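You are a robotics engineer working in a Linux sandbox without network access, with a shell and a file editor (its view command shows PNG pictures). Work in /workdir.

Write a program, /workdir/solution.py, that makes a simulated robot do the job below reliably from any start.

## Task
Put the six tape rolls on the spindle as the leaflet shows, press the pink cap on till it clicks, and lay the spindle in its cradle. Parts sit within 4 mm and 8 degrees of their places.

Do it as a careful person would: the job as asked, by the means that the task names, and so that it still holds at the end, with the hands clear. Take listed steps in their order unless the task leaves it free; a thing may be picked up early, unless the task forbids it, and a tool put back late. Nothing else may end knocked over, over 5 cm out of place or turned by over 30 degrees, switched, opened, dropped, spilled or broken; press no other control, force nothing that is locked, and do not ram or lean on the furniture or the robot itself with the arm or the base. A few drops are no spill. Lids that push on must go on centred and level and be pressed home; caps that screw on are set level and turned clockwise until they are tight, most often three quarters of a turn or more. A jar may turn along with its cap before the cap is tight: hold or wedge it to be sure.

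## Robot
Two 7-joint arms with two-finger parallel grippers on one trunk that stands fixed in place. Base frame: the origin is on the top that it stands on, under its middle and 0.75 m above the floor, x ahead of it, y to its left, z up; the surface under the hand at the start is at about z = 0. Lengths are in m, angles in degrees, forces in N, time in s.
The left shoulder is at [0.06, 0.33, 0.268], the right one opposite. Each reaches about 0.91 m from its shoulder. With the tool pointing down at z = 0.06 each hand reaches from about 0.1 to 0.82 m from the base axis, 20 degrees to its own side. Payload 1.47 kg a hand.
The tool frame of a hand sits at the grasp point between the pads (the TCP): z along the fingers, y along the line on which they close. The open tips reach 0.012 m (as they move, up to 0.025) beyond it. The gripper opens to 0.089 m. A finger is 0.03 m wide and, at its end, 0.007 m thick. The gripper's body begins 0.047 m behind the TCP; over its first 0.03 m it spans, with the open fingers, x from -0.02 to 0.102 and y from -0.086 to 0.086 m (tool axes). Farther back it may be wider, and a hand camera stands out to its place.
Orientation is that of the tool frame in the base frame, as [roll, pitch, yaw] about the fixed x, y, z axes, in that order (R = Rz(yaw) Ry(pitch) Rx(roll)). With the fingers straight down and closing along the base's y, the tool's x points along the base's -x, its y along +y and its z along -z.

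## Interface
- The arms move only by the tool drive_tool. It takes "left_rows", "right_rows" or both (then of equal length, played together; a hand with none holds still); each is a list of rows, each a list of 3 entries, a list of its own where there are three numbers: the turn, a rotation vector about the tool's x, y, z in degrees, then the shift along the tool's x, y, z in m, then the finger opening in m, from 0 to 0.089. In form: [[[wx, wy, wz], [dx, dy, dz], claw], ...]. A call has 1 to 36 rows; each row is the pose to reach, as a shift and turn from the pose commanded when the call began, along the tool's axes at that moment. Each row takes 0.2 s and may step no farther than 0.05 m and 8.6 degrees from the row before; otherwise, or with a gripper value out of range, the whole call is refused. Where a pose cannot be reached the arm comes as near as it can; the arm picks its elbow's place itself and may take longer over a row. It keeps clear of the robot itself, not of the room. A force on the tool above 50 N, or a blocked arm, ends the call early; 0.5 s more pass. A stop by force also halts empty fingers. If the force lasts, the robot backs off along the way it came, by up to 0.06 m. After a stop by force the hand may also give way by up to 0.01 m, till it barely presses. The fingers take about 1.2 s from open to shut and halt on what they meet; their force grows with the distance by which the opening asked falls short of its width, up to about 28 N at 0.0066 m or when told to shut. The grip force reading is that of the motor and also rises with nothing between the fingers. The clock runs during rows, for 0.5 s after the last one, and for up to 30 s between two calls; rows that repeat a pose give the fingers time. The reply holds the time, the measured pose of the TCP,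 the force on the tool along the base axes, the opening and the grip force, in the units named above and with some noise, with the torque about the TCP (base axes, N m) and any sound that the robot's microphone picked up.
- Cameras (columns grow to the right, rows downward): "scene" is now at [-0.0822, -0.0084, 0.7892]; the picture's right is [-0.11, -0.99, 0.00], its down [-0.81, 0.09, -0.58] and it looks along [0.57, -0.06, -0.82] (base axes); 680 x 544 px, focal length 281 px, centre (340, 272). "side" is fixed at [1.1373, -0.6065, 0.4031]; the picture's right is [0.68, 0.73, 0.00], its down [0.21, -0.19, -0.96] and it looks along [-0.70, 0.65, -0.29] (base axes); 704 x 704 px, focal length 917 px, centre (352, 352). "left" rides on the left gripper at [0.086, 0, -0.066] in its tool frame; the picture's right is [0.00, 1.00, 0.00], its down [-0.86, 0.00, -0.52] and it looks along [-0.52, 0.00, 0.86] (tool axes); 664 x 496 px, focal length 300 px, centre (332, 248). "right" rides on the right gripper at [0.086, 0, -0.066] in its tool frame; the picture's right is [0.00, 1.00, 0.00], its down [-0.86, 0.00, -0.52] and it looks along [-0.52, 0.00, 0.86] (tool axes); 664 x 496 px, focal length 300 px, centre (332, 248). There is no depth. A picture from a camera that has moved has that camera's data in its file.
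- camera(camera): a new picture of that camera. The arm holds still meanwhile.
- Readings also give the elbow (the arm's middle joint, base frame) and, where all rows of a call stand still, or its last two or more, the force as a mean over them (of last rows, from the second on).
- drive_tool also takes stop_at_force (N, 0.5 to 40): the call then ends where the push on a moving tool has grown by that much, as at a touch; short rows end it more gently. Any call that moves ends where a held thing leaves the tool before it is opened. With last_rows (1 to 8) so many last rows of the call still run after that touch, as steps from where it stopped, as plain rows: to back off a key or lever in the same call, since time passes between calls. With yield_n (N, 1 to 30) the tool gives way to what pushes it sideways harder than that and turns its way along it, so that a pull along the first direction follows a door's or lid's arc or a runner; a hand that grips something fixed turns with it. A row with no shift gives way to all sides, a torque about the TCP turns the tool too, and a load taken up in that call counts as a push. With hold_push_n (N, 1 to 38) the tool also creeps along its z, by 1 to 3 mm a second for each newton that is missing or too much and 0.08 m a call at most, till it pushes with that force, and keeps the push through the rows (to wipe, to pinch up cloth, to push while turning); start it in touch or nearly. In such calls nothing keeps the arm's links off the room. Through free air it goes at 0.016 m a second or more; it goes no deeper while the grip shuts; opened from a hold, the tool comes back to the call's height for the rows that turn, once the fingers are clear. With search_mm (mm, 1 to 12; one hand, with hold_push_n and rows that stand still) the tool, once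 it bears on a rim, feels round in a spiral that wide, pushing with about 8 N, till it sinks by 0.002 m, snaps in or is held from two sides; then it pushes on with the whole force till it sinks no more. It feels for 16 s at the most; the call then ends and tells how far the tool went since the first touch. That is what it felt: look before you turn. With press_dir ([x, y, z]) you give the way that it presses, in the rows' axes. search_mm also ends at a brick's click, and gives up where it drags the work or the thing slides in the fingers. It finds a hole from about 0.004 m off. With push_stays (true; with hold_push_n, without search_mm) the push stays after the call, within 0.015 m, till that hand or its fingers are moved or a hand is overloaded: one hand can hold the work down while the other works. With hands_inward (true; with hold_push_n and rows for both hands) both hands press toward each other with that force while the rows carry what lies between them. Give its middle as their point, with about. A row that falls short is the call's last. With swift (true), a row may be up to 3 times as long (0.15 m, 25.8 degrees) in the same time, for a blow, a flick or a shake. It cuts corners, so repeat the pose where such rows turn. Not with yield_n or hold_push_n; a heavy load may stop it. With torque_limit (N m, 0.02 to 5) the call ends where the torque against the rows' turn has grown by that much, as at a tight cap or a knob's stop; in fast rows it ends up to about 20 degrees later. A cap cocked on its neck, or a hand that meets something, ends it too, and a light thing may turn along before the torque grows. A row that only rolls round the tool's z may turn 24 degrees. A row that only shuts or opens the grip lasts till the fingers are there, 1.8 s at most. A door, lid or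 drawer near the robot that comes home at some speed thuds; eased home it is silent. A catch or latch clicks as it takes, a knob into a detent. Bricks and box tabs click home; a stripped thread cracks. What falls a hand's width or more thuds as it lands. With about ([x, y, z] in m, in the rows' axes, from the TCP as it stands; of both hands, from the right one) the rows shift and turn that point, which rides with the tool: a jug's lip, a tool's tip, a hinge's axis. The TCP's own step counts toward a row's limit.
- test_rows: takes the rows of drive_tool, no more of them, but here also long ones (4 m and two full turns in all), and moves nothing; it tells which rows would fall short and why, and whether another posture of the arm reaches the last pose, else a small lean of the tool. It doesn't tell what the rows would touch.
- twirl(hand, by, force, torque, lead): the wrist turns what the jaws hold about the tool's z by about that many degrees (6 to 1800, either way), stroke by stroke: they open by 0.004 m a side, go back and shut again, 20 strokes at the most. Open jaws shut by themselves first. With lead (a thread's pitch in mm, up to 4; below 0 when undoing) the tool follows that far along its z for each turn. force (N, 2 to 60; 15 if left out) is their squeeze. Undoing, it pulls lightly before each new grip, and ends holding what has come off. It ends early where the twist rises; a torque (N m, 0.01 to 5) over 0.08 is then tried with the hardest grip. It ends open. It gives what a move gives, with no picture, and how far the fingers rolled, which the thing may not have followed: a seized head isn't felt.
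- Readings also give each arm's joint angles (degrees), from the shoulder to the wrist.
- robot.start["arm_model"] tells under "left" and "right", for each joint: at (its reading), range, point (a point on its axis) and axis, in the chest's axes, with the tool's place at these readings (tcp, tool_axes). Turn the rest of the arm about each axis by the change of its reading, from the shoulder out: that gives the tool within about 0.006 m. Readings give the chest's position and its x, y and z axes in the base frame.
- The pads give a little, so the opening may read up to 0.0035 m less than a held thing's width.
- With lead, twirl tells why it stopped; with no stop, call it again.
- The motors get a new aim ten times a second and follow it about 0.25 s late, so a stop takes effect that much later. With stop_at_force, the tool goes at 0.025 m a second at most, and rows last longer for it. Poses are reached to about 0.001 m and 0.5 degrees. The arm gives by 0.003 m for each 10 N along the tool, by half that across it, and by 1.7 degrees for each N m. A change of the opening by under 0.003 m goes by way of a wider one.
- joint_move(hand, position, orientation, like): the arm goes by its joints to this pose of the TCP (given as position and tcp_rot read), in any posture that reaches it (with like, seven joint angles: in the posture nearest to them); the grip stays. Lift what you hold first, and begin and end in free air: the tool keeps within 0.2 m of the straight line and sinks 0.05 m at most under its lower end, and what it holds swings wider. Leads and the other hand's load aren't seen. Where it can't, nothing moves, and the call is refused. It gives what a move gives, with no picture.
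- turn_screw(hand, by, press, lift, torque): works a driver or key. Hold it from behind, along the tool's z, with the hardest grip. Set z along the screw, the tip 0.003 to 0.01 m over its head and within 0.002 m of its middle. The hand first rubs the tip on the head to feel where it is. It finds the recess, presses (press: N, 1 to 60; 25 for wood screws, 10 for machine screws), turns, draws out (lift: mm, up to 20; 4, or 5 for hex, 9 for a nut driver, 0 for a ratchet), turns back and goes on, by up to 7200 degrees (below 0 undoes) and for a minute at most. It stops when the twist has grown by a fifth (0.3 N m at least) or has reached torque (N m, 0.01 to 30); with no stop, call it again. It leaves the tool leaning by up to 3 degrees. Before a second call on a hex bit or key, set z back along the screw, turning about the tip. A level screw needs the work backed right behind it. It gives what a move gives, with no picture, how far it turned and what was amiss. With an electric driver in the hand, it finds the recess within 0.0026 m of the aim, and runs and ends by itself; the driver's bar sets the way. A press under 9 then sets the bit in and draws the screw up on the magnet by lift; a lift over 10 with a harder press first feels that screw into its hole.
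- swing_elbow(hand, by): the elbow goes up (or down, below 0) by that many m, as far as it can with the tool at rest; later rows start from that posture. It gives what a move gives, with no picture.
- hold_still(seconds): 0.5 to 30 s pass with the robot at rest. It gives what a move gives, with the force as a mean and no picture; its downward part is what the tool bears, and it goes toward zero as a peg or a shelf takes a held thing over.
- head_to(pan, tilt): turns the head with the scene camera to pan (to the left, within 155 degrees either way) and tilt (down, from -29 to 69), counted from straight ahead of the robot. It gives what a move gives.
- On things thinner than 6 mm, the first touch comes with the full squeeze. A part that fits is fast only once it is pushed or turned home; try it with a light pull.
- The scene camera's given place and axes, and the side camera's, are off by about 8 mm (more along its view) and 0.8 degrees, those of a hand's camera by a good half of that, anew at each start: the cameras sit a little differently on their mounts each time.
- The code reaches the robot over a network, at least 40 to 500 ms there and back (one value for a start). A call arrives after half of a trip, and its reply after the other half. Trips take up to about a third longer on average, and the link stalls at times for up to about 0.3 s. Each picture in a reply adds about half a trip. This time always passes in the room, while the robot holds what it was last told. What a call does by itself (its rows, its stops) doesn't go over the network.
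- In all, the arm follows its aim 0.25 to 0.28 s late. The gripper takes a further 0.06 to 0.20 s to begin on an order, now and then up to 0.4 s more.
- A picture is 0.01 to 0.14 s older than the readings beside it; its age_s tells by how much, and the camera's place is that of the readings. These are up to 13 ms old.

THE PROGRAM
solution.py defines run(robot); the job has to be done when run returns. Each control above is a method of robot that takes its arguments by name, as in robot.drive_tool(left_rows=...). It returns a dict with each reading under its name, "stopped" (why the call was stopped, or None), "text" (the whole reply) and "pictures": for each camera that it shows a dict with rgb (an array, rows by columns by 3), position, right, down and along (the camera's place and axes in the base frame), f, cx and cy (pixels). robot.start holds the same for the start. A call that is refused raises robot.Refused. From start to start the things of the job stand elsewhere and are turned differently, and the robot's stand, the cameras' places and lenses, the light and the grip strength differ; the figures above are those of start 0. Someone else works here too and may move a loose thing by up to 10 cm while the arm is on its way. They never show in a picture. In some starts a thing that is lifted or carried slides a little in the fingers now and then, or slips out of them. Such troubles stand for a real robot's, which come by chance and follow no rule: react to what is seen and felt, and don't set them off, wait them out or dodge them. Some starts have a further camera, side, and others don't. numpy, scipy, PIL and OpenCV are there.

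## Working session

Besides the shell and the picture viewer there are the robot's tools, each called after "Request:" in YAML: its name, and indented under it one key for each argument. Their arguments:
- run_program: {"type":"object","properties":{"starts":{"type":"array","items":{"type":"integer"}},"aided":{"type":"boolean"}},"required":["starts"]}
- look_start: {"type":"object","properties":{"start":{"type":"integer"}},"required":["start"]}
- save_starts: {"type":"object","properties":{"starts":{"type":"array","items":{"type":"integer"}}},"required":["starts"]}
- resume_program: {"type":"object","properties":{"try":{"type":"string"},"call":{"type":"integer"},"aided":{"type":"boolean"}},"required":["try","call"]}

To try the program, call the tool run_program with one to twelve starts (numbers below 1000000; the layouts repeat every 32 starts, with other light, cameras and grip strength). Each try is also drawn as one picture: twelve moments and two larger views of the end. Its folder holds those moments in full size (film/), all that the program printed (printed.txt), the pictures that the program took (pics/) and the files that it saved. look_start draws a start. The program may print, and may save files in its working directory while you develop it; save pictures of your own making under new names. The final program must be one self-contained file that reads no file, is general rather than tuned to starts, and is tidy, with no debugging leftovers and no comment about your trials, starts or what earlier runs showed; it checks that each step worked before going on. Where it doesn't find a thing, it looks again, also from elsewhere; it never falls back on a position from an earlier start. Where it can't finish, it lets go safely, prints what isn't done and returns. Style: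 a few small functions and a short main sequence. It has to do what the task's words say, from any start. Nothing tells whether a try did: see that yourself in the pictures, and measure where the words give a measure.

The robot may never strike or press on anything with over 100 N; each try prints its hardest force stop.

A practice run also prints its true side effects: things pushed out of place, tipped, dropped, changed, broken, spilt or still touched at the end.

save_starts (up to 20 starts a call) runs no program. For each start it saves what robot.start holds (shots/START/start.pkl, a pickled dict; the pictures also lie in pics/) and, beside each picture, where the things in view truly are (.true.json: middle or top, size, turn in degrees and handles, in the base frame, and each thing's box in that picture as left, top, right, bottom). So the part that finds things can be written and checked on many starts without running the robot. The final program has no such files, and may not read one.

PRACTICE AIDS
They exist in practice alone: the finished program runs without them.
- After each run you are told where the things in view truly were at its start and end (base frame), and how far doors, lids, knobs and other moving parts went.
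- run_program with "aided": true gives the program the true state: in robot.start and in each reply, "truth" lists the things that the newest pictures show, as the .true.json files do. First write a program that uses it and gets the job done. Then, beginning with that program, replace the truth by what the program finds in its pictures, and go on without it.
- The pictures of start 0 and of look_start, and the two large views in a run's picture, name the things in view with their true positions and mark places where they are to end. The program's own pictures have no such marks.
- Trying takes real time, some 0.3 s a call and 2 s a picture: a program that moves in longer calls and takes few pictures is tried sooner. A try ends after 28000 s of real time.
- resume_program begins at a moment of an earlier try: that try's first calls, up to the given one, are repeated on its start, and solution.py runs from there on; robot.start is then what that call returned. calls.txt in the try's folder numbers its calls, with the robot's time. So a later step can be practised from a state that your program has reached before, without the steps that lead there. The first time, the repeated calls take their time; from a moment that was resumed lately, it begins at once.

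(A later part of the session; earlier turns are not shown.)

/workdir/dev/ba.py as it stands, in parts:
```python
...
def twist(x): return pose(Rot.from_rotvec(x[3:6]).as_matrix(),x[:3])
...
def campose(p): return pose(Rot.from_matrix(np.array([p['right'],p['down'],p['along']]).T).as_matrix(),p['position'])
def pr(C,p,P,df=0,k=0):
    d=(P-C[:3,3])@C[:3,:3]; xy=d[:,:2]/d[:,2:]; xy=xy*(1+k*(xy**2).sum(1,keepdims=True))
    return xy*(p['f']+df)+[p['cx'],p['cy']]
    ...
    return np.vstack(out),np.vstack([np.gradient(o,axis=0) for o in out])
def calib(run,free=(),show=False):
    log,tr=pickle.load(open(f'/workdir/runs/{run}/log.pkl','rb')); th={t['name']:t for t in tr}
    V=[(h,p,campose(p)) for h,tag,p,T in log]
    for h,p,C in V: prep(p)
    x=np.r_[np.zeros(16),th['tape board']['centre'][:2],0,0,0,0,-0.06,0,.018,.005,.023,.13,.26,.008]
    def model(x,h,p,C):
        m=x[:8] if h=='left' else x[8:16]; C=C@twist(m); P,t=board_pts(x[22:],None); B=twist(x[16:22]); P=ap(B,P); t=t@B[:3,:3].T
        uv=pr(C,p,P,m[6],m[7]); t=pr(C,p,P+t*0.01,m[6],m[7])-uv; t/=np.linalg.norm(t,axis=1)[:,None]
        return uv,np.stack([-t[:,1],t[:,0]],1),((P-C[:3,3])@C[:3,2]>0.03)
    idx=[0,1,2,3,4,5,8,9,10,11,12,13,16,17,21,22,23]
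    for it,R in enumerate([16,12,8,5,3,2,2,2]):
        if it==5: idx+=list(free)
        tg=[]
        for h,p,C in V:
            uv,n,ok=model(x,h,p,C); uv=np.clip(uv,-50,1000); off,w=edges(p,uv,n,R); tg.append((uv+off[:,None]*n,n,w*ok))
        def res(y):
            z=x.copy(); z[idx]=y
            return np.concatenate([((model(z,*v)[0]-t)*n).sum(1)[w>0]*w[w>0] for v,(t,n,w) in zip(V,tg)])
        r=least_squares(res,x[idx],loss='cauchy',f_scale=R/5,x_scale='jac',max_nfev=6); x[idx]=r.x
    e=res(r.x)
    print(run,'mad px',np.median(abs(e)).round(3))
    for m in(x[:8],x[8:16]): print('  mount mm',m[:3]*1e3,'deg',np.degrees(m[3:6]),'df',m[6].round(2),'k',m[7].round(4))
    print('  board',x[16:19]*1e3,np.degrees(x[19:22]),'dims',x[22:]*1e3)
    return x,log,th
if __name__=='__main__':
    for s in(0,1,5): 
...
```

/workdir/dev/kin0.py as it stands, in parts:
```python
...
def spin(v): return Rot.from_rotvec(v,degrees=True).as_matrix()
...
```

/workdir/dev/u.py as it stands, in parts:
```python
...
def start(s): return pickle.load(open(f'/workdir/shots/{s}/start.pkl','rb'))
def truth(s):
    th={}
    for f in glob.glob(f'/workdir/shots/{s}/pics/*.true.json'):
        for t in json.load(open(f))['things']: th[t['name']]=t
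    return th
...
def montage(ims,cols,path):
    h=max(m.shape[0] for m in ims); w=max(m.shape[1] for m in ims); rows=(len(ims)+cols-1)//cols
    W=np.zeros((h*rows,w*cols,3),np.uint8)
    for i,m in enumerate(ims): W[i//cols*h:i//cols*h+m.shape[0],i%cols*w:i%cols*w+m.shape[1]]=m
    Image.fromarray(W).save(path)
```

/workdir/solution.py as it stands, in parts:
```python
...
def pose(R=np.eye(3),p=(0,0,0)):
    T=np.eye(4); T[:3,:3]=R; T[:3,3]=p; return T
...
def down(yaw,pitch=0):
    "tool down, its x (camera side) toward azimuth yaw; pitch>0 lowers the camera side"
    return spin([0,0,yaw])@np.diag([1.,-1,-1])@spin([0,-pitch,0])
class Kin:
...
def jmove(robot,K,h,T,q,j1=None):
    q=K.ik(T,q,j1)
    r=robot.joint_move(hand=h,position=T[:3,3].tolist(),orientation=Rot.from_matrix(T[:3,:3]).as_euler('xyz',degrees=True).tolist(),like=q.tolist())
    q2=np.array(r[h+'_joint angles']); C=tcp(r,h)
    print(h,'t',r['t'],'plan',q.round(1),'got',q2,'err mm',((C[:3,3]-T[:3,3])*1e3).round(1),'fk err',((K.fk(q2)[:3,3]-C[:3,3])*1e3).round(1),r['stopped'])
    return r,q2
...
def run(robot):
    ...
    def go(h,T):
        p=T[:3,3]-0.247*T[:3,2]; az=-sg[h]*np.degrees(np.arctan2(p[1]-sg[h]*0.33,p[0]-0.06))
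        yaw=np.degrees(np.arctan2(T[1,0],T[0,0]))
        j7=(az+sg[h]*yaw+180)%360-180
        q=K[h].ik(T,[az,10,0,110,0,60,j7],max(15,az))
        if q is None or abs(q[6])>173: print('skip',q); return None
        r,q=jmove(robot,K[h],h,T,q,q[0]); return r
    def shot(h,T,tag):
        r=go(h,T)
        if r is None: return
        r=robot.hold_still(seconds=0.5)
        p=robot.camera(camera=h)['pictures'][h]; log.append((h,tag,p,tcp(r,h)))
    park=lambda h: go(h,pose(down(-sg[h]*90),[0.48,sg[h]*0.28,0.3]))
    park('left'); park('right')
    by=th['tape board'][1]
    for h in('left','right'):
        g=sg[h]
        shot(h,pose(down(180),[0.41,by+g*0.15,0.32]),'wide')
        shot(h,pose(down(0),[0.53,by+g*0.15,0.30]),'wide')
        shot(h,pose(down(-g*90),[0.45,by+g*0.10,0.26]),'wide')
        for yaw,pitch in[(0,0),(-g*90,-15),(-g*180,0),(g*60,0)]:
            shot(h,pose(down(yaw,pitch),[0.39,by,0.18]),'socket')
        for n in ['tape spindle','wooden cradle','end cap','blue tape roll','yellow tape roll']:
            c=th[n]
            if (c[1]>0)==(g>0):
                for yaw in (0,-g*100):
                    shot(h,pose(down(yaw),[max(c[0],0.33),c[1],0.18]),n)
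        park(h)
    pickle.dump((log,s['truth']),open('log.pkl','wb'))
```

```bash
cd /workdir; python3 - <<'E'
s=open('solution.py').read()
s=s.replace("    print(h,'t',r['t']","    0 and print(h,'t',r['t']")
a=s.index("    for h in('left','right'):\n        g=sg[h]"); b=s.index("    pickle.dump")
s=s[:a]+'''    h='right'; g=-1
    shot(h,pose(down(180),[0.41,by+g*0.15,0.32]),'wide')
    shot(h,pose(down(0),[0.53,by+g*0.15,0.30]),'wide')
    shot(h,pose(down(-g*90),[0.45,by+g*0.10,0.26]),'wide')
    for yaw,pitch in[(0,0),(-g*90,-15),(-g*180,0)]:
        shot(h,pose(down(yaw,pitch),[0.39,by,0.18]),'socket')
    def close(c,yaw,pitch,z,tag,back=0):
        R=down(yaw,pitch); P=np.array([c[0],c[1],z])+back*np.array([np.cos(np.radians(yaw)),np.sin(np.radians(yaw)),0])
        go(h,pose(down(yaw),[P[0],P[1],0.2])); shot(h,pose(R,P),tag); go(h,pose(down(yaw),[P[0],P[1],0.2]))
    c=th['wooden cradle']; cy=[t['yaw'] for t in s['truth'] if 'cradle' in t['name']][0]
    for d in (0,90,180):
        yaw=(cy+d+40)%360-40
        close(c,yaw,20,0.10,'cradle',0.05 if d!=90 else 0.0)
    c=th['tape spindle']
    if c[2]<0.04:
        for yaw in(21,200): close(c,yaw,-20,0.07,'spindle',-0.05)
    else:
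        for yaw in(0,100): close(c,yaw,25,0.10,'spindle',0.06)
    for n in ['blue tape roll','end cap']:
        if th[n][1]<0.1:
            for yaw in(0,100): close(th[n],yaw,0,0.045,n,-0.02)
'''+s[b:]
open('solution.py','w').write(s)
E
```

```text
(no output)
```

Request:
run_program:
  starts: [0,20,6]
  aided: true

```text
start 0: the program ran to its end; ended at 73 s after 50 calls; force stops 0; side effects: none; picture: runs/006_start0/film.png
truly, at the start (base frame, m): wooden cradle middle [0.54, -0.013, 0.036], turned 59.0 degrees; tape spindle middle [0.442, -0.145, 0.025], turned -159.0 degrees; red tape roll middle [0.356, 0.174, 0.016], turned -28.0 degrees; orange tape roll middle [0.333, -0.219, 0.016], turned 116.0 degrees; yellow tape roll middle [0.618, -0.139, 0.008], turned -96.0 degrees; green tape roll middle [0.495, -0.311, 0.013], turned -26.0 degrees; blue tape roll middle [0.435, 0.052, 0.016], turned -7.0 degrees; purple tape roll middle [0.549, 0.13, 0.016], turned -133.0 degrees; end cap middle [0.459, 0.229, 0.01], turned -120.0 degrees; rack leaflet middle [0.18, -0.045, 0.133], turned 92.0 degrees; tape board middle [0.45, -0.04, 0.012], turned 90.0 degrees
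truly, at the end (base frame, m): wooden cradle middle [0.54, -0.013, 0.036], turned 59.0 degrees; tape spindle middle [0.442, -0.145, 0.025], turned -159.0 degrees; red tape roll middle [0.356, 0.174, 0.016], turned -28.0 degrees; orange tape roll middle [0.333, -0.219, 0.016], turned 116.0 degrees; yellow tape roll middle [0.618, -0.139, 0.008], turned -96.0 degrees; green tape roll middle [0.495, -0.311, 0.013], turned -26.0 degrees; blue tape roll middle [0.435, 0.052, 0.016], turned -7.0 degrees; purple tape roll middle [0.549, 0.13, 0.016], turned -133.0 degrees; end cap middle [0.459, 0.229, 0.01], turned -120.0 degrees; tape board middle [0.45, -0.04, 0.012], turned 90.0 degrees; rack leaflet middle [0.18, -0.045, 0.133], turned 92.0 degrees
skip [  25.2258185     2.52689865   -0.02333283  118.76424211    0.00032355   58.71776798 -174.79812839]
skip [  24.43627121   27.69241414    0.07839925  104.99331154    1.62899503   67.27433612 -176.38168367]
skip [  25.2258185     2.52689865   -0.02333283  118.76424211    0.00032355   58.71776798 -174.79812839]

start 20: the program ran to its end; ended at 85 s after 55 calls; force stops 0; side effects: none; picture: runs/006_start20/film.png
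truly, at the start (base frame, m): wooden cradle middle [0.516, -0.04, 0.036], turned 90.0 degrees; tape spindle middle [0.468, -0.18, 0.075], turned 17.0 degrees; red tape roll middle [0.353, 0.091, 0.016], turned -164.0 degrees; orange tape roll middle [0.342, -0.118, 0.016], turned 122.0 degrees; yellow tape roll middle [0.594, 0.047, 0.012], turned -90.0 degrees; green tape roll middle [0.611, -0.248, 0.008], turned -2.0 degrees; blue tape roll middle [0.611, -0.09, 0.008], turned -35.0 degrees; purple tape roll middle [0.448, 0.198, 0.016], turned 30.0 degrees; end cap middle [0.581, 0.176, 0.012], turned -66.0 degrees; rack leaflet middle [0.186, -0.035, 0.133], turned 92.0 degrees; tape board middle [0.45, -0.04, 0.012], turned 90.0 degrees
truly, at the end (base frame, m): wooden cradle middle [0.516, -0.04, 0.036], turned 90.0 degrees; tape spindle middle [0.468, -0.18, 0.075], turned 17.0 degrees; red tape roll middle [0.353, 0.091, 0.016], turned -164.0 degrees; orange tape roll middle [0.342, -0.118, 0.016], turned 122.0 degrees; yellow tape roll middle [0.594, 0.047, 0.012], turned -90.0 degrees; green tape roll middle [0.611, -0.248, 0.008], turned -2.0 degrees; blue tape roll middle [0.611, -0.09, 0.008], turned -35.0 degrees; purple tape roll middle [0.448, 0.198, 0.016], turned 30.0 degrees; end cap middle [0.581, 0.176, 0.012], turned -66.0 degrees; tape board middle [0.45, -0.04, 0.012], turned 90.0 degrees; rack leaflet middle [0.186, -0.035, 0.133], turned 92.0 degrees

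start 6: the program crashed; ended at 58 s after 36 calls; force stops 0; side effects: none; picture: runs/006_start6/film.png
truly, at the start (base frame, m): wooden cradle middle [0.391, -0.197, 0.036], turned -152.0 degrees; tape spindle middle [0.35, 0.268, 0.075], turned 4.0 degrees; red tape roll middle [0.526, 0.189, 0.016], turned -47.0 degrees; orange tape roll middle [0.317, 0.184, 0.015], turned 145.0 degrees; yellow tape roll middle [0.577, 0.281, 0.016], turned 64.0 degrees; green tape roll middle [0.557, -0.291, 0.008], turned 178.0 degrees; blue tape roll middle [0.492, -0.053, 0.016], turned 0.0 degrees; purple tape roll middle [0.352, 0.091, 0.016], turned 48.0 degrees; end cap middle [0.472, 0.044, 0.012], turned 1.0 degrees; rack leaflet middle [0.175, 0.06, 0.133], turned 90.0 degrees; tape board middle [0.45, 0.06, 0.012], turned 90.0 degrees
truly, at the end (base frame, m): wooden cradle middle [0.391, -0.197, 0.036], turned -152.0 degrees; tape spindle middle [0.35, 0.268, 0.075], turned 4.0 degrees; red tape roll middle [0.526, 0.189, 0.016], turned -47.0 degrees; orange tape roll middle [0.317, 0.184, 0.015], turned 145.0 degrees; yellow tape roll middle [0.577, 0.281, 0.016], turned 64.0 degrees; green tape roll middle [0.557, -0.291, 0.008], turned 178.0 degrees; blue tape roll middle [0.492, -0.053, 0.016], turned 0.0 degrees; purple tape roll middle [0.352, 0.091, 0.016], turned 48.0 degrees; end cap middle [0.472, 0.044, 0.012], turned 1.0 degrees; tape board middle [0.45, 0.06, 0.012], turned 90.0 degrees; rack leaflet middle [0.175, 0.06, 0.133], turned 90.0 degrees
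Traceback (most recent call last):
  File "solution.py", line 77, in run
    for yaw in(0,100): close(c,yaw,25,0.10,'spindle',0.06)
                       ~~~~~^^^^^^^^^^^^^^^^^^^^^^^^^^^^^^
  File "solution.py", line 68, in close
    go(h,pose(down(yaw),[P[0],P[1],0.2])); shot(h,pose(R,P),tag); go(h,pose(down(yaw),[P[0],P[1],0.2]))
    ~~^^^^^^^^^^^^^^^^^^^^^^^^^^^^^^^^^^^
  File "solution.py", line 51, in go
    r,q=jmove(robot,K[h],h,T,q,q[0]); return r
        ~~~~~^^^^^^^^^^^^^^^^^^^^^^^
  File "solution.py", line 36, in jmove
    r=robot.joint_move(hand=h,position=T[:3,3].tolist(),orientation=Rot.from_matrix(T[:3,:3]).as_euler('xyz',degrees=True).tolist(),like=q.tolist())
Refused: it found no way there; nothing moved
```

```bash
cd /workdir/dev; python3 -c "
from u import *
a,tr=pickle.load(open('/workdir/runs/006_start0/log.pkl','rb'))
b,tr=pickle.load(open('/workdir/runs/006_start20/log.pkl','rb'))
print([(i,l[1]) for i,l in enumerate(a)],[(i,l[1]) for i,l in enumerate(b)])
L=[a[6],a[7],a[8],a[9],a[10],a[11],b[6],b[8],b[9],b[10],b[11],b[12]]
montage([l[2]['rgb'][:400] for l in L],3,'/workdir/pics/m.png')
"
```

```text
[(0, 'wide'), (1, 'wide'), (2, 'wide'), (3, 'socket'), (4, 'socket'), (5, 'socket'), (6, 'cradle'), (7, 'cradle'), (8, 'cradle'), (9, 'spindle'), (10, 'blue tape roll'), (11, 'blue tape roll')] [(0, 'wide'), (1, 'wide'), (2, 'wide'), (3, 'socket'), (4, 'socket'), (5, 'socket'), (6, 'cradle'), (7, 'cradle'), (8, 'cradle'), (9, 'spindle'), (10, 'spindle'), (11, 'blue tape roll'), (12, 'blue tape roll')]
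```

View /workdir/pics/m.png

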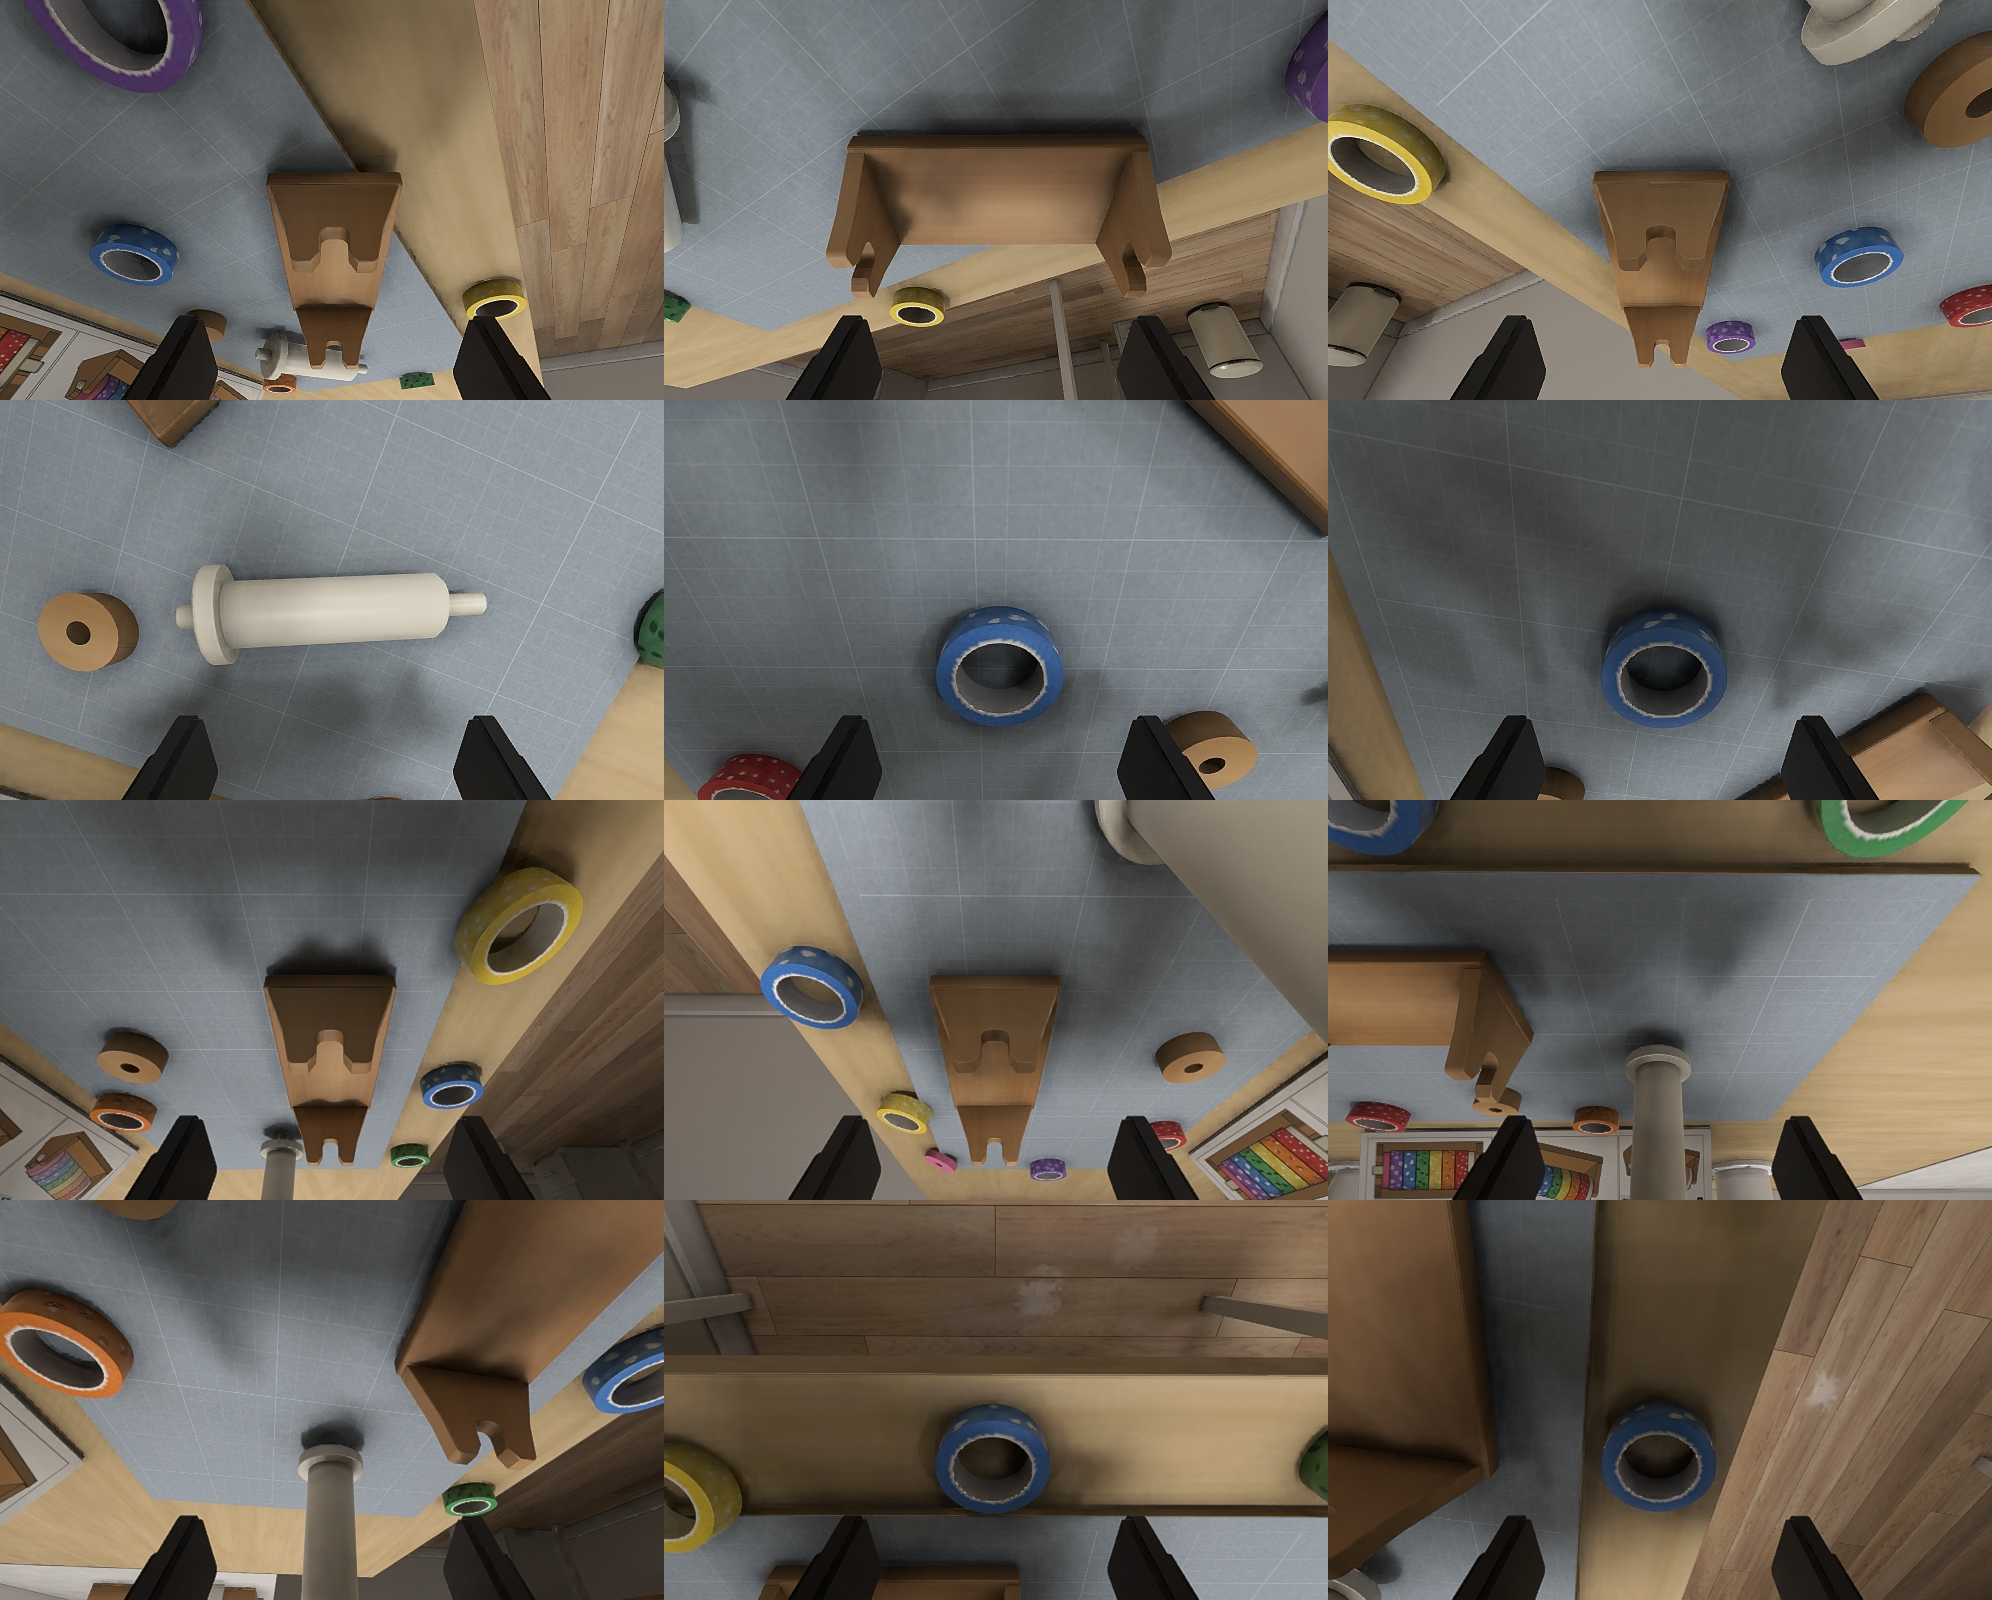

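```bash
cd /workdir/dev; cat > rect.py <<'E'
from ba import *
def cal(run):
    f=f'/workdir/dev/cal_{run}.pkl'
    try: return pickle.load(open(f,'rb'))
    except: pass
    x,log,th=calib(run,(27,28)); V=[]
    for h,tag,p,T in log:
        p['C']=campose(p)@twist(x[:8] if h=='left' else x[8:16]); p['tag']=tag; p['hand']=h; V.append(p)
    pickle.dump((V,th,x),open(f,'wb')); return V,th,x
def plane(p,O,ex,ey,xr,yr,res,step=0.005,gam=0.7):
    a=np.arange(*xr,res); b=np.arange(*yr,res)[::-1]
    X=O+a[None,:,None]*ex+b[:,None,None]*ey
    uv=pr(p['C'],p,X.reshape(-1,3)).reshape(len(b),len(a),2).astype(np.float32)
    m=cv2.remap(p['rgb'],uv[...,0],uv[...,1],cv2.INTER_CUBIC); m=(255*(m/255.)**gam).astype(np.uint8)
    for v in np.arange(np.ceil(xr[0]/step)*step,xr[1]-res,step):
        u=int(round((v-xr[0])/res)); m[::5,u]=(255,0,0); cv2.putText(m,f'{v*1000:.0f}',(u,12),0,0.4,(255,255,0))
    for v in np.arange(np.ceil(yr[0]/step)*step,yr[1]-res,step):
        u=min(len(b)-1,int(round((b[0]-v)/res))); m[u,::5]=(255,0,0); cv2.putText(m,f'{v*1000:.0f}',(0,u),0,0.4,(255,255,0))
    return m
if __name__=='__main__':
    V,th,x=cal('006_start0'); W,tw,xw=cal('006_start20'); Z=np.array([0,0,1.])
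    ims=[]
    c=np.array([0.516+xw[16]-.45,-0.04+xw[17]+.04,0.008])
    for p,sg in((W[6],1),(W[8],-1)):
        ax=np.array([0,1.,0])*np.sign(p['C'][1,3]-c[1])
        ims.append(plane(p,c+ax*0.063,np.cross(Z,ax),Z,(-.04,.04),(-.005,.062),0.0001))
    ims.append(plane(W[7],c+Z*0.056,np.array([0,1.,0]),np.array([1.,0,0]),(0,.08),(-.034,.034),0.0001))
    ims.append(plane(V[10],np.array([0.435+x[16]-.45,0.052+x[17]+.04,0.023]),np.array([0,1.,0]),np.array([1.,0,0]),(-.04,.04),(-.034,.034),0.0001))
    montage(ims,2,'/workdir/pics/m.png')
    ax=spin([0,0,-159-90])@np.array([np.sin(np.radians(94)),0,np.cos(np.radians(94))]); 
    if ax[1]>0: ax[:2]*=-1
    c=np.array([0.442+x[16]-.45,-0.145+x[17]+.04,0.025]); ey=np.cross(ax,V[9]['C'][:3,3]-c); ey/=np.linalg.norm(ey)
    montage([plane(V[9],c,ax,ey,(-.075,.075),(-.025,.025),0.0001,gam=1.3)],1,'/workdir/pics/m2.png')
E
python3 rect.py
```

```text
006_start0 mad px 0.163
  mount mm [ 0.00e+00 -2.53e+12  3.25e+12] deg [-2.33e+11 -1.96e+11 -4.26e+10] df 0.0 k 0.0
  mount mm [-1.25 -0.95  4.05] deg [ 0.05 -0.02 -0.01] df 0.0 k 0.0
  board [450.76 -39.71   0.  ] [0.   0.   0.06] dims [-60.09   0.17  18.     5.    23.   129.49 259.42   8.  ]
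006_start20 mad px 0.157
  mount mm [ 0.00e+00 -2.19e+12 -3.47e+12] deg [ 2.15e+11  7.12e+11 -3.81e+11] df 0.0 k 0.0
  mount mm [ 0.02 -3.04 -0.17] deg [-0.52  0.33 -0.17] df 0.0 k 0.0
  board [450.53 -40.19   0.  ] [0.   0.   0.13] dims [-60.05  -0.18  18.     5.    23.   129.52 259.51   8.  ]
```

View /workdir/pics/m.png

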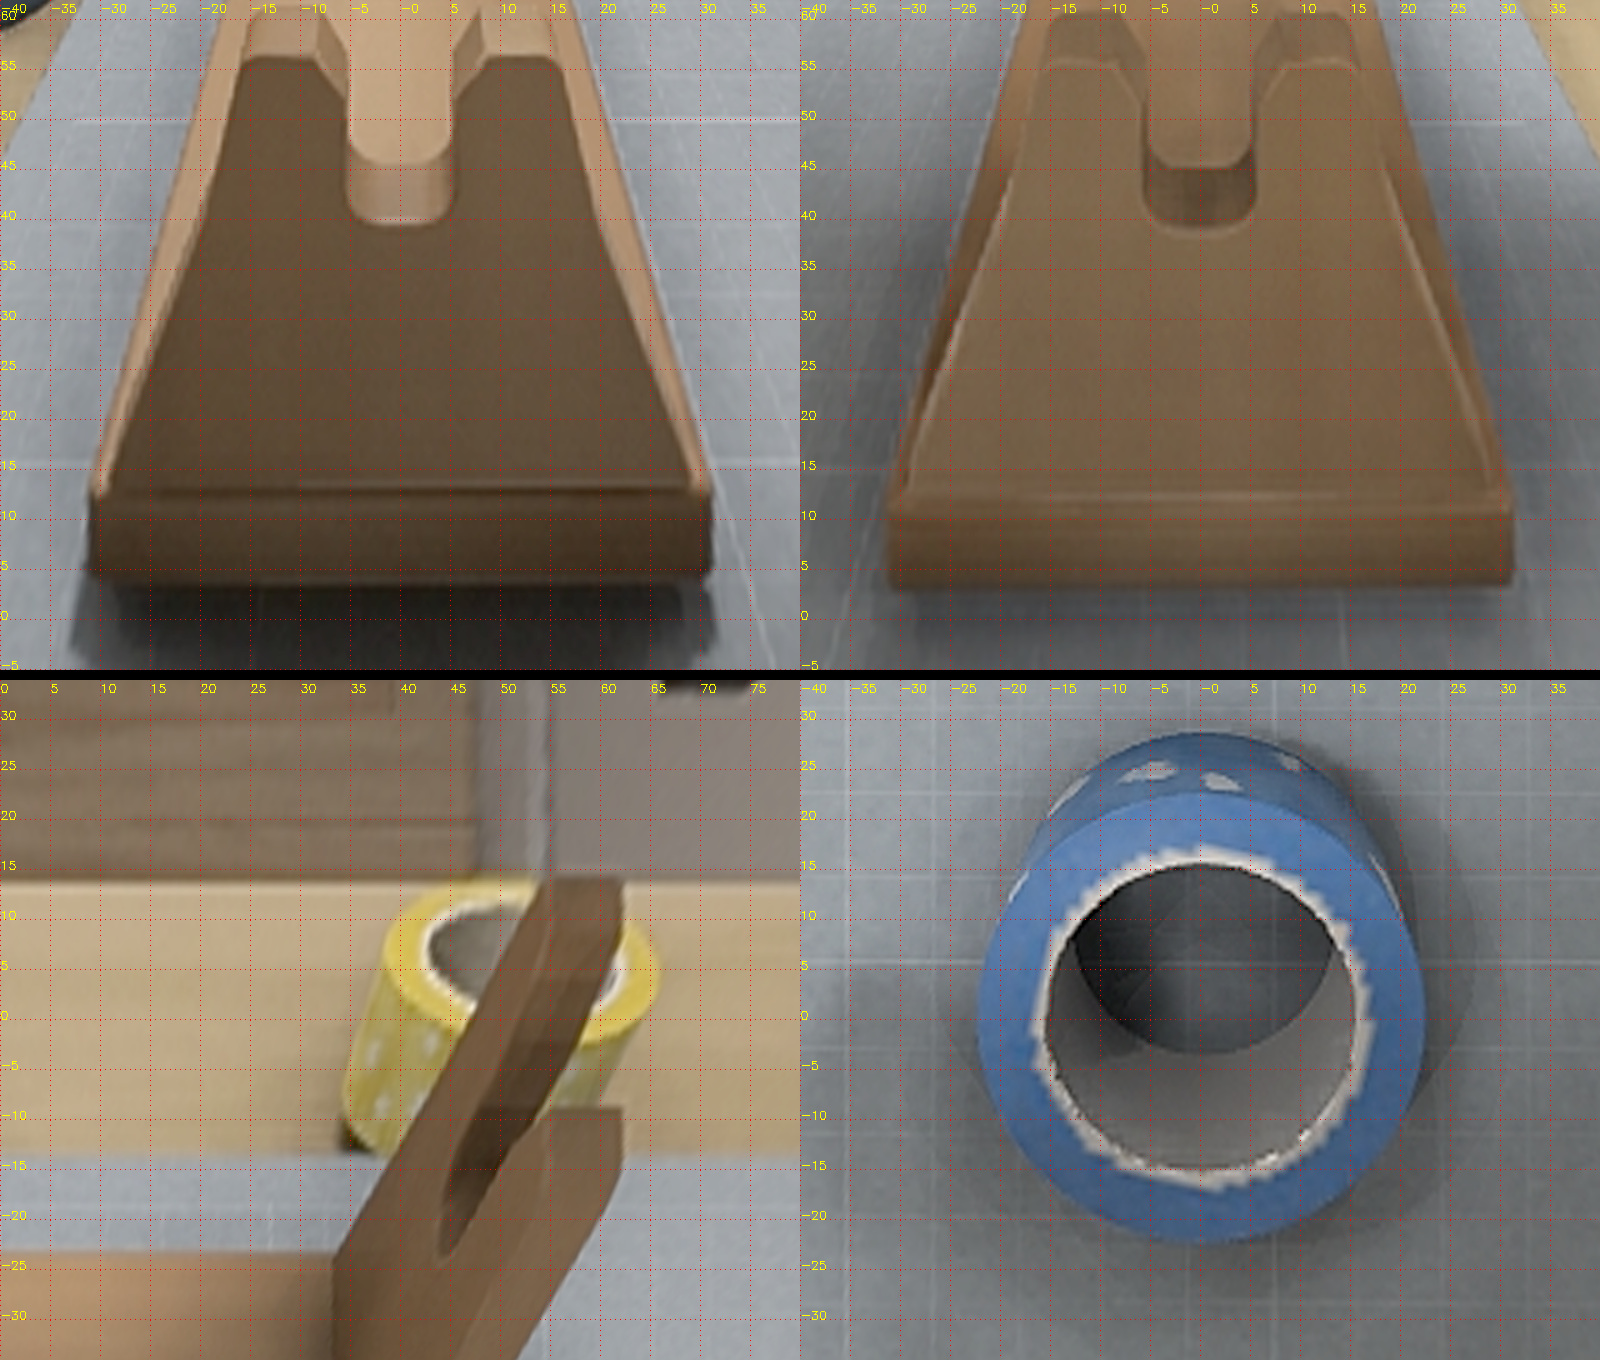

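View /workdir/pics/m2.png

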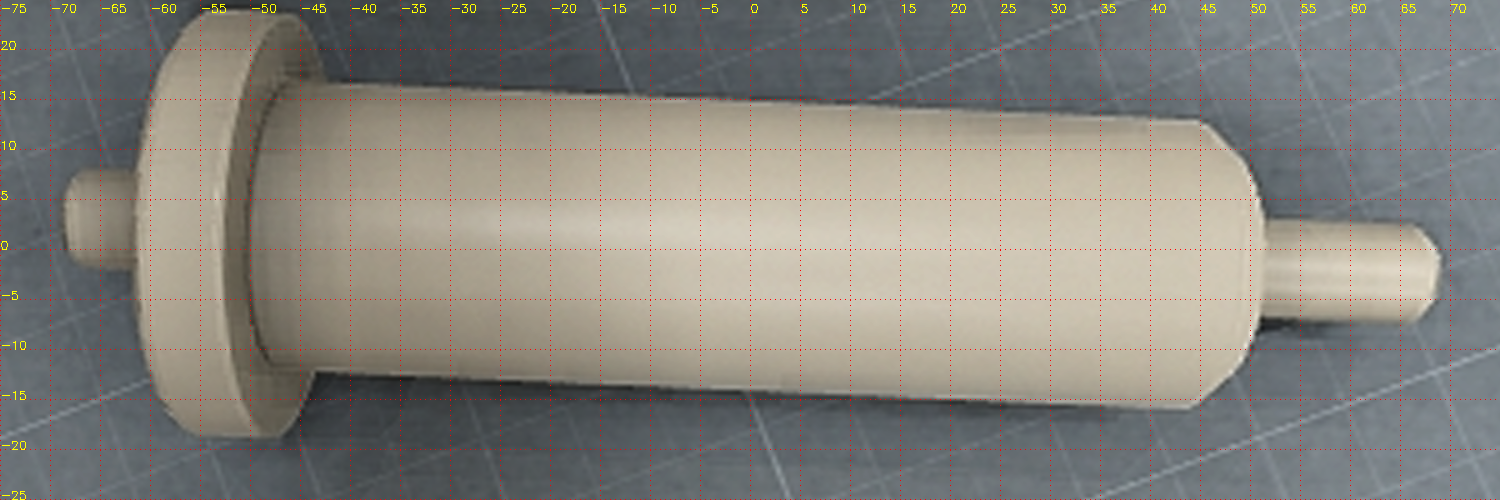

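```bash
cd /workdir/dev; sed -i "s/def calib(run,free=(),show=False):/def calib(run,free=(),only=None):/; s/V=\[(h,p,campose(p)) for h,tag,p,T in log\]/V=[(h,p,campose(p)) for h,tag,p,T in log if only in(None,h)]/; s/    idx=\[0,1,2,3,4,5,8,9,10,11,12,13,16,17,21,22,23\]/    hs={v[0] for v in V}; idx=[0,1,2,3,4,5]*('left' in hs)+[8,9,10,11,12,13]*('right' in hs)+[16,17,21,22,23]/" ba.py
python3 -c "
from ba import *
for s in (0,5,8):
  for h in('left','right'): calib(f'005_start{s}',(18,19,20,27,28),h)
" | grep -v "mount mm \[0. 0. 0.\]"
```

```text
005_start0 mad px 0.145
  mount mm [-0.33 -4.62 -0.93] deg [-0.36 -0.09  0.22] df 0.0 k 0.0
  board [450.69 -39.83  -2.04] [0.03 0.02 0.03] dims [-60.16   0.28  18.     5.    23.   129.56 259.59   8.  ]
005_start0 mad px 0.167
  mount mm [-0.8  -0.94  4.17] deg [ 0.08 -0.1   0.  ] df 0.0 k 0.0
  board [450.94 -39.66  -0.29] [-0.02  0.06  0.03] dims [-60.18   0.1   18.     5.    23.   129.57 259.5    8.  ]
005_start5 mad px 0.15
  mount mm [-3.01  1.78  6.61] deg [-0.05 -0.4   0.11] df 0.0 k 0.0
  board [449.99  60.78  -0.27] [0.03 0.08 0.02] dims [-60.2    0.18  18.     5.    23.   129.53 259.47   8.  ]
005_start5 mad px 0.137
  mount mm [-2.06 -1.07  3.94] deg [-0.14 -0.66  0.08] df 0.0 k 0.0
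  board [449.98  60.83  -0.42] [ 0.06  0.03 -0.01] dims [-60.13   0.14  18.     5.    23.   129.61 259.67   8.  ]
005_start8 mad px 0.155
  mount mm [-1.82  0.01  7.44] deg [-0.05 -0.42  0.22] df 0.0 k 0.0
  board [450.28  58.88  -0.48] [-0.07  0.04  0.02] dims [-60.26   0.15  18.     5.    23.   129.66 259.69   8.  ]
005_start8 mad px 0.147
  mount mm [ 2.07  3.43 -5.73] deg [-0.07  0.46 -0.01] df 0.0 k 0.0
  board [449.97  59.    -0.04] [-0.08 -0.01  0.03] dims [-60.17  -0.    18.     5.    23.   129.78 259.91   8.  ]
```

Request:
save_starts:
  starts: [32,33,64,65,97,34,36]

```text
shots/32: start.pkl, pics/000_scene.true.json, pics/000_right.true.json, pics/000_left.true.json, pics/000_side.true.json
shots/33: start.pkl, pics/000_scene.true.json, pics/000_right.true.json, pics/000_left.true.json, pics/000_side.true.json
shots/64: start.pkl, pics/000_scene.true.json, pics/000_right.true.json, pics/000_left.true.json, pics/000_side.true.json
shots/65: start.pkl, pics/000_scene.true.json, pics/000_right.true.json, pics/000_left.true.json, pics/000_side.true.json
shots/97: start.pkl, pics/000_scene.true.json, pics/000_right.true.json, pics/000_left.true.json, pics/000_side.true.json
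shots/34: start.pkl, pics/000_scene.true.json, pics/000_right.true.json, pics/000_left.true.json, pics/000_side.true.json
shots/36: start.pkl, pics/000_scene.true.json, pics/000_right.true.json, pics/000_left.true.json, pics/000_side.true.json
```

```bash
cd /workdir/dev; python3 -c "
from u import *
for s in (0,32,64,1,33,65,97,2,34,4,36):
    t=truth(s); d=start(s); print(s,[(t[n]['centre'],t[n]['yaw'],t[n]['tilt']) for n in('tape spindle','tape board','rack leaflet') if n in t],list(d['pictures']),d['pictures']['left']['f'],d['right_position'])
V,th,x=__import__('rect').cal('005_start1')
from rect import *
from rect import plane
Z=np.array([0,0,1.])
S=start(3)['pictures']['side']; S['C']=campose(S)
p=V[18]
a=np.radians(25); up=np.array([-np.sin(a),0,np.cos(a)])
ims=[plane(V[i],np.array([0.27,0.031,0]),np.array([0,1.,0]),up,(-.25,.25),(-.03,.32),0.0006,0.02) for i in (3,14)]
montage(ims,2,'/workdir/pics/m.png')
"
```

```text
0 [([0.442, -0.145, 0.025], -159.0, 94), ([0.45, -0.04, 0.012], 90.0, 0), ([0.18, -0.045, 0.133], 92.0, 0)] ['scene', 'right', 'left', 'side'] 300.0 [0.3763, -0.1087, 0.3399]
32 [([0.442, -0.145, 0.025], -159.0, 94), ([0.45, -0.04, 0.012], 90.0, 0), ([0.18, -0.045, 0.133], 92.0, 0)] ['scene', 'right', 'left', 'side'] 300.0 [0.3809, -0.0906, 0.3152]
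64 [([0.442, -0.145, 0.025], -159.0, 94), ([0.45, -0.04, 0.012], 90.0, 0), ([0.18, -0.045, 0.133], 92.0, 0)] ['scene', 'right', 'left', 'side'] 300.0 [0.3737, -0.1179, 0.301]
1 [([0.27, -0.174, 0.054], -65.0, 41), ([0.45, 0.01, 0.012], 90.0, 0), ([0.173, 0.031, 0.133], 91.0, 0)] ['scene', 'right', 'left', 'side'] 300.0 [0.4521, -0.0987, 0.2581]
33 [([0.27, -0.174, 0.054], -65.0, 41), ([0.45, 0.01, 0.012], 90.0, 0), ([0.173, 0.031, 0.133], 91.0, 0)] ['scene', 'right', 'left', 'side'] 300.0 [0.4329, -0.1636, 0.2534]
65 [([0.27, -0.174, 0.054], -65.0, 41), ([0.45, 0.01, 0.012], 90.0, 0), ([0.173, 0.031, 0.133], 91.0, 0)] ['scene', 'right', 'left', 'side'] 300.0 [0.3807, -0.0917, 0.2939]
97 [([0.27, -0.174, 0.054], -65.0, 41), ([0.45, 0.01, 0.012], 90.0, 0), ([0.173, 0.031, 0.133], 91.0, 0)] ['scene', 'right', 'left', 'side'] 300.0 [0.4783, -0.1286, 0.2736]
2 [([0.586, -0.285, 0.067], 133.0, 0), ([0.45, -0.04, 0.012], 90.0, 0), ([0.175, -0.04, 0.133], 90.0, 0)] ['scene', 'right', 'left', 'side'] 300.0 [0.4314, -0.1669, 0.2719]
34 [([0.586, -0.285, 0.067], 133.0, 0), ([0.45, -0.04, 0.012], 90.0, 0), ([0.175, -0.04, 0.133], 90.0, 0)] ['scene', 'right', 'left', 'side'] 300.0 [0.3842, -0.0754, 0.3407]
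4 [([0.43, -0.316, 0.067], -24.0, 0), ([0.45, -0.04, 0.012], 90.0, 0), ([0.175, -0.04, 0.133], 90.0, 0)] ['scene', 'right', 'left', 'side'] 300.0 [0.3401, -0.194, 0.3505]
36 [([0.43, -0.316, 0.067], -24.0, 0), ([0.45, -0.04, 0.012], 90.0, 0), ([0.175, -0.04, 0.133], 90.0, 0)] ['scene', 'right', 'left', 'side'] 300.0 [0.3627, -0.1474, 0.362]
005_start1 mad px 0.148
  mount mm [-1.67  5.59  2.78] deg [-0.03 -0.23  0.27] df 0.0 k 0.0
  mount mm [4.55 4.31 0.98] deg [-0.53 -0.13  0.11] df 0.0 k 0.0
  board [449.84   9.93   0.  ] [0.   0.   0.01] dims [-60.13  -0.07  18.     5.    23.   129.66 259.64   8.  ]
```

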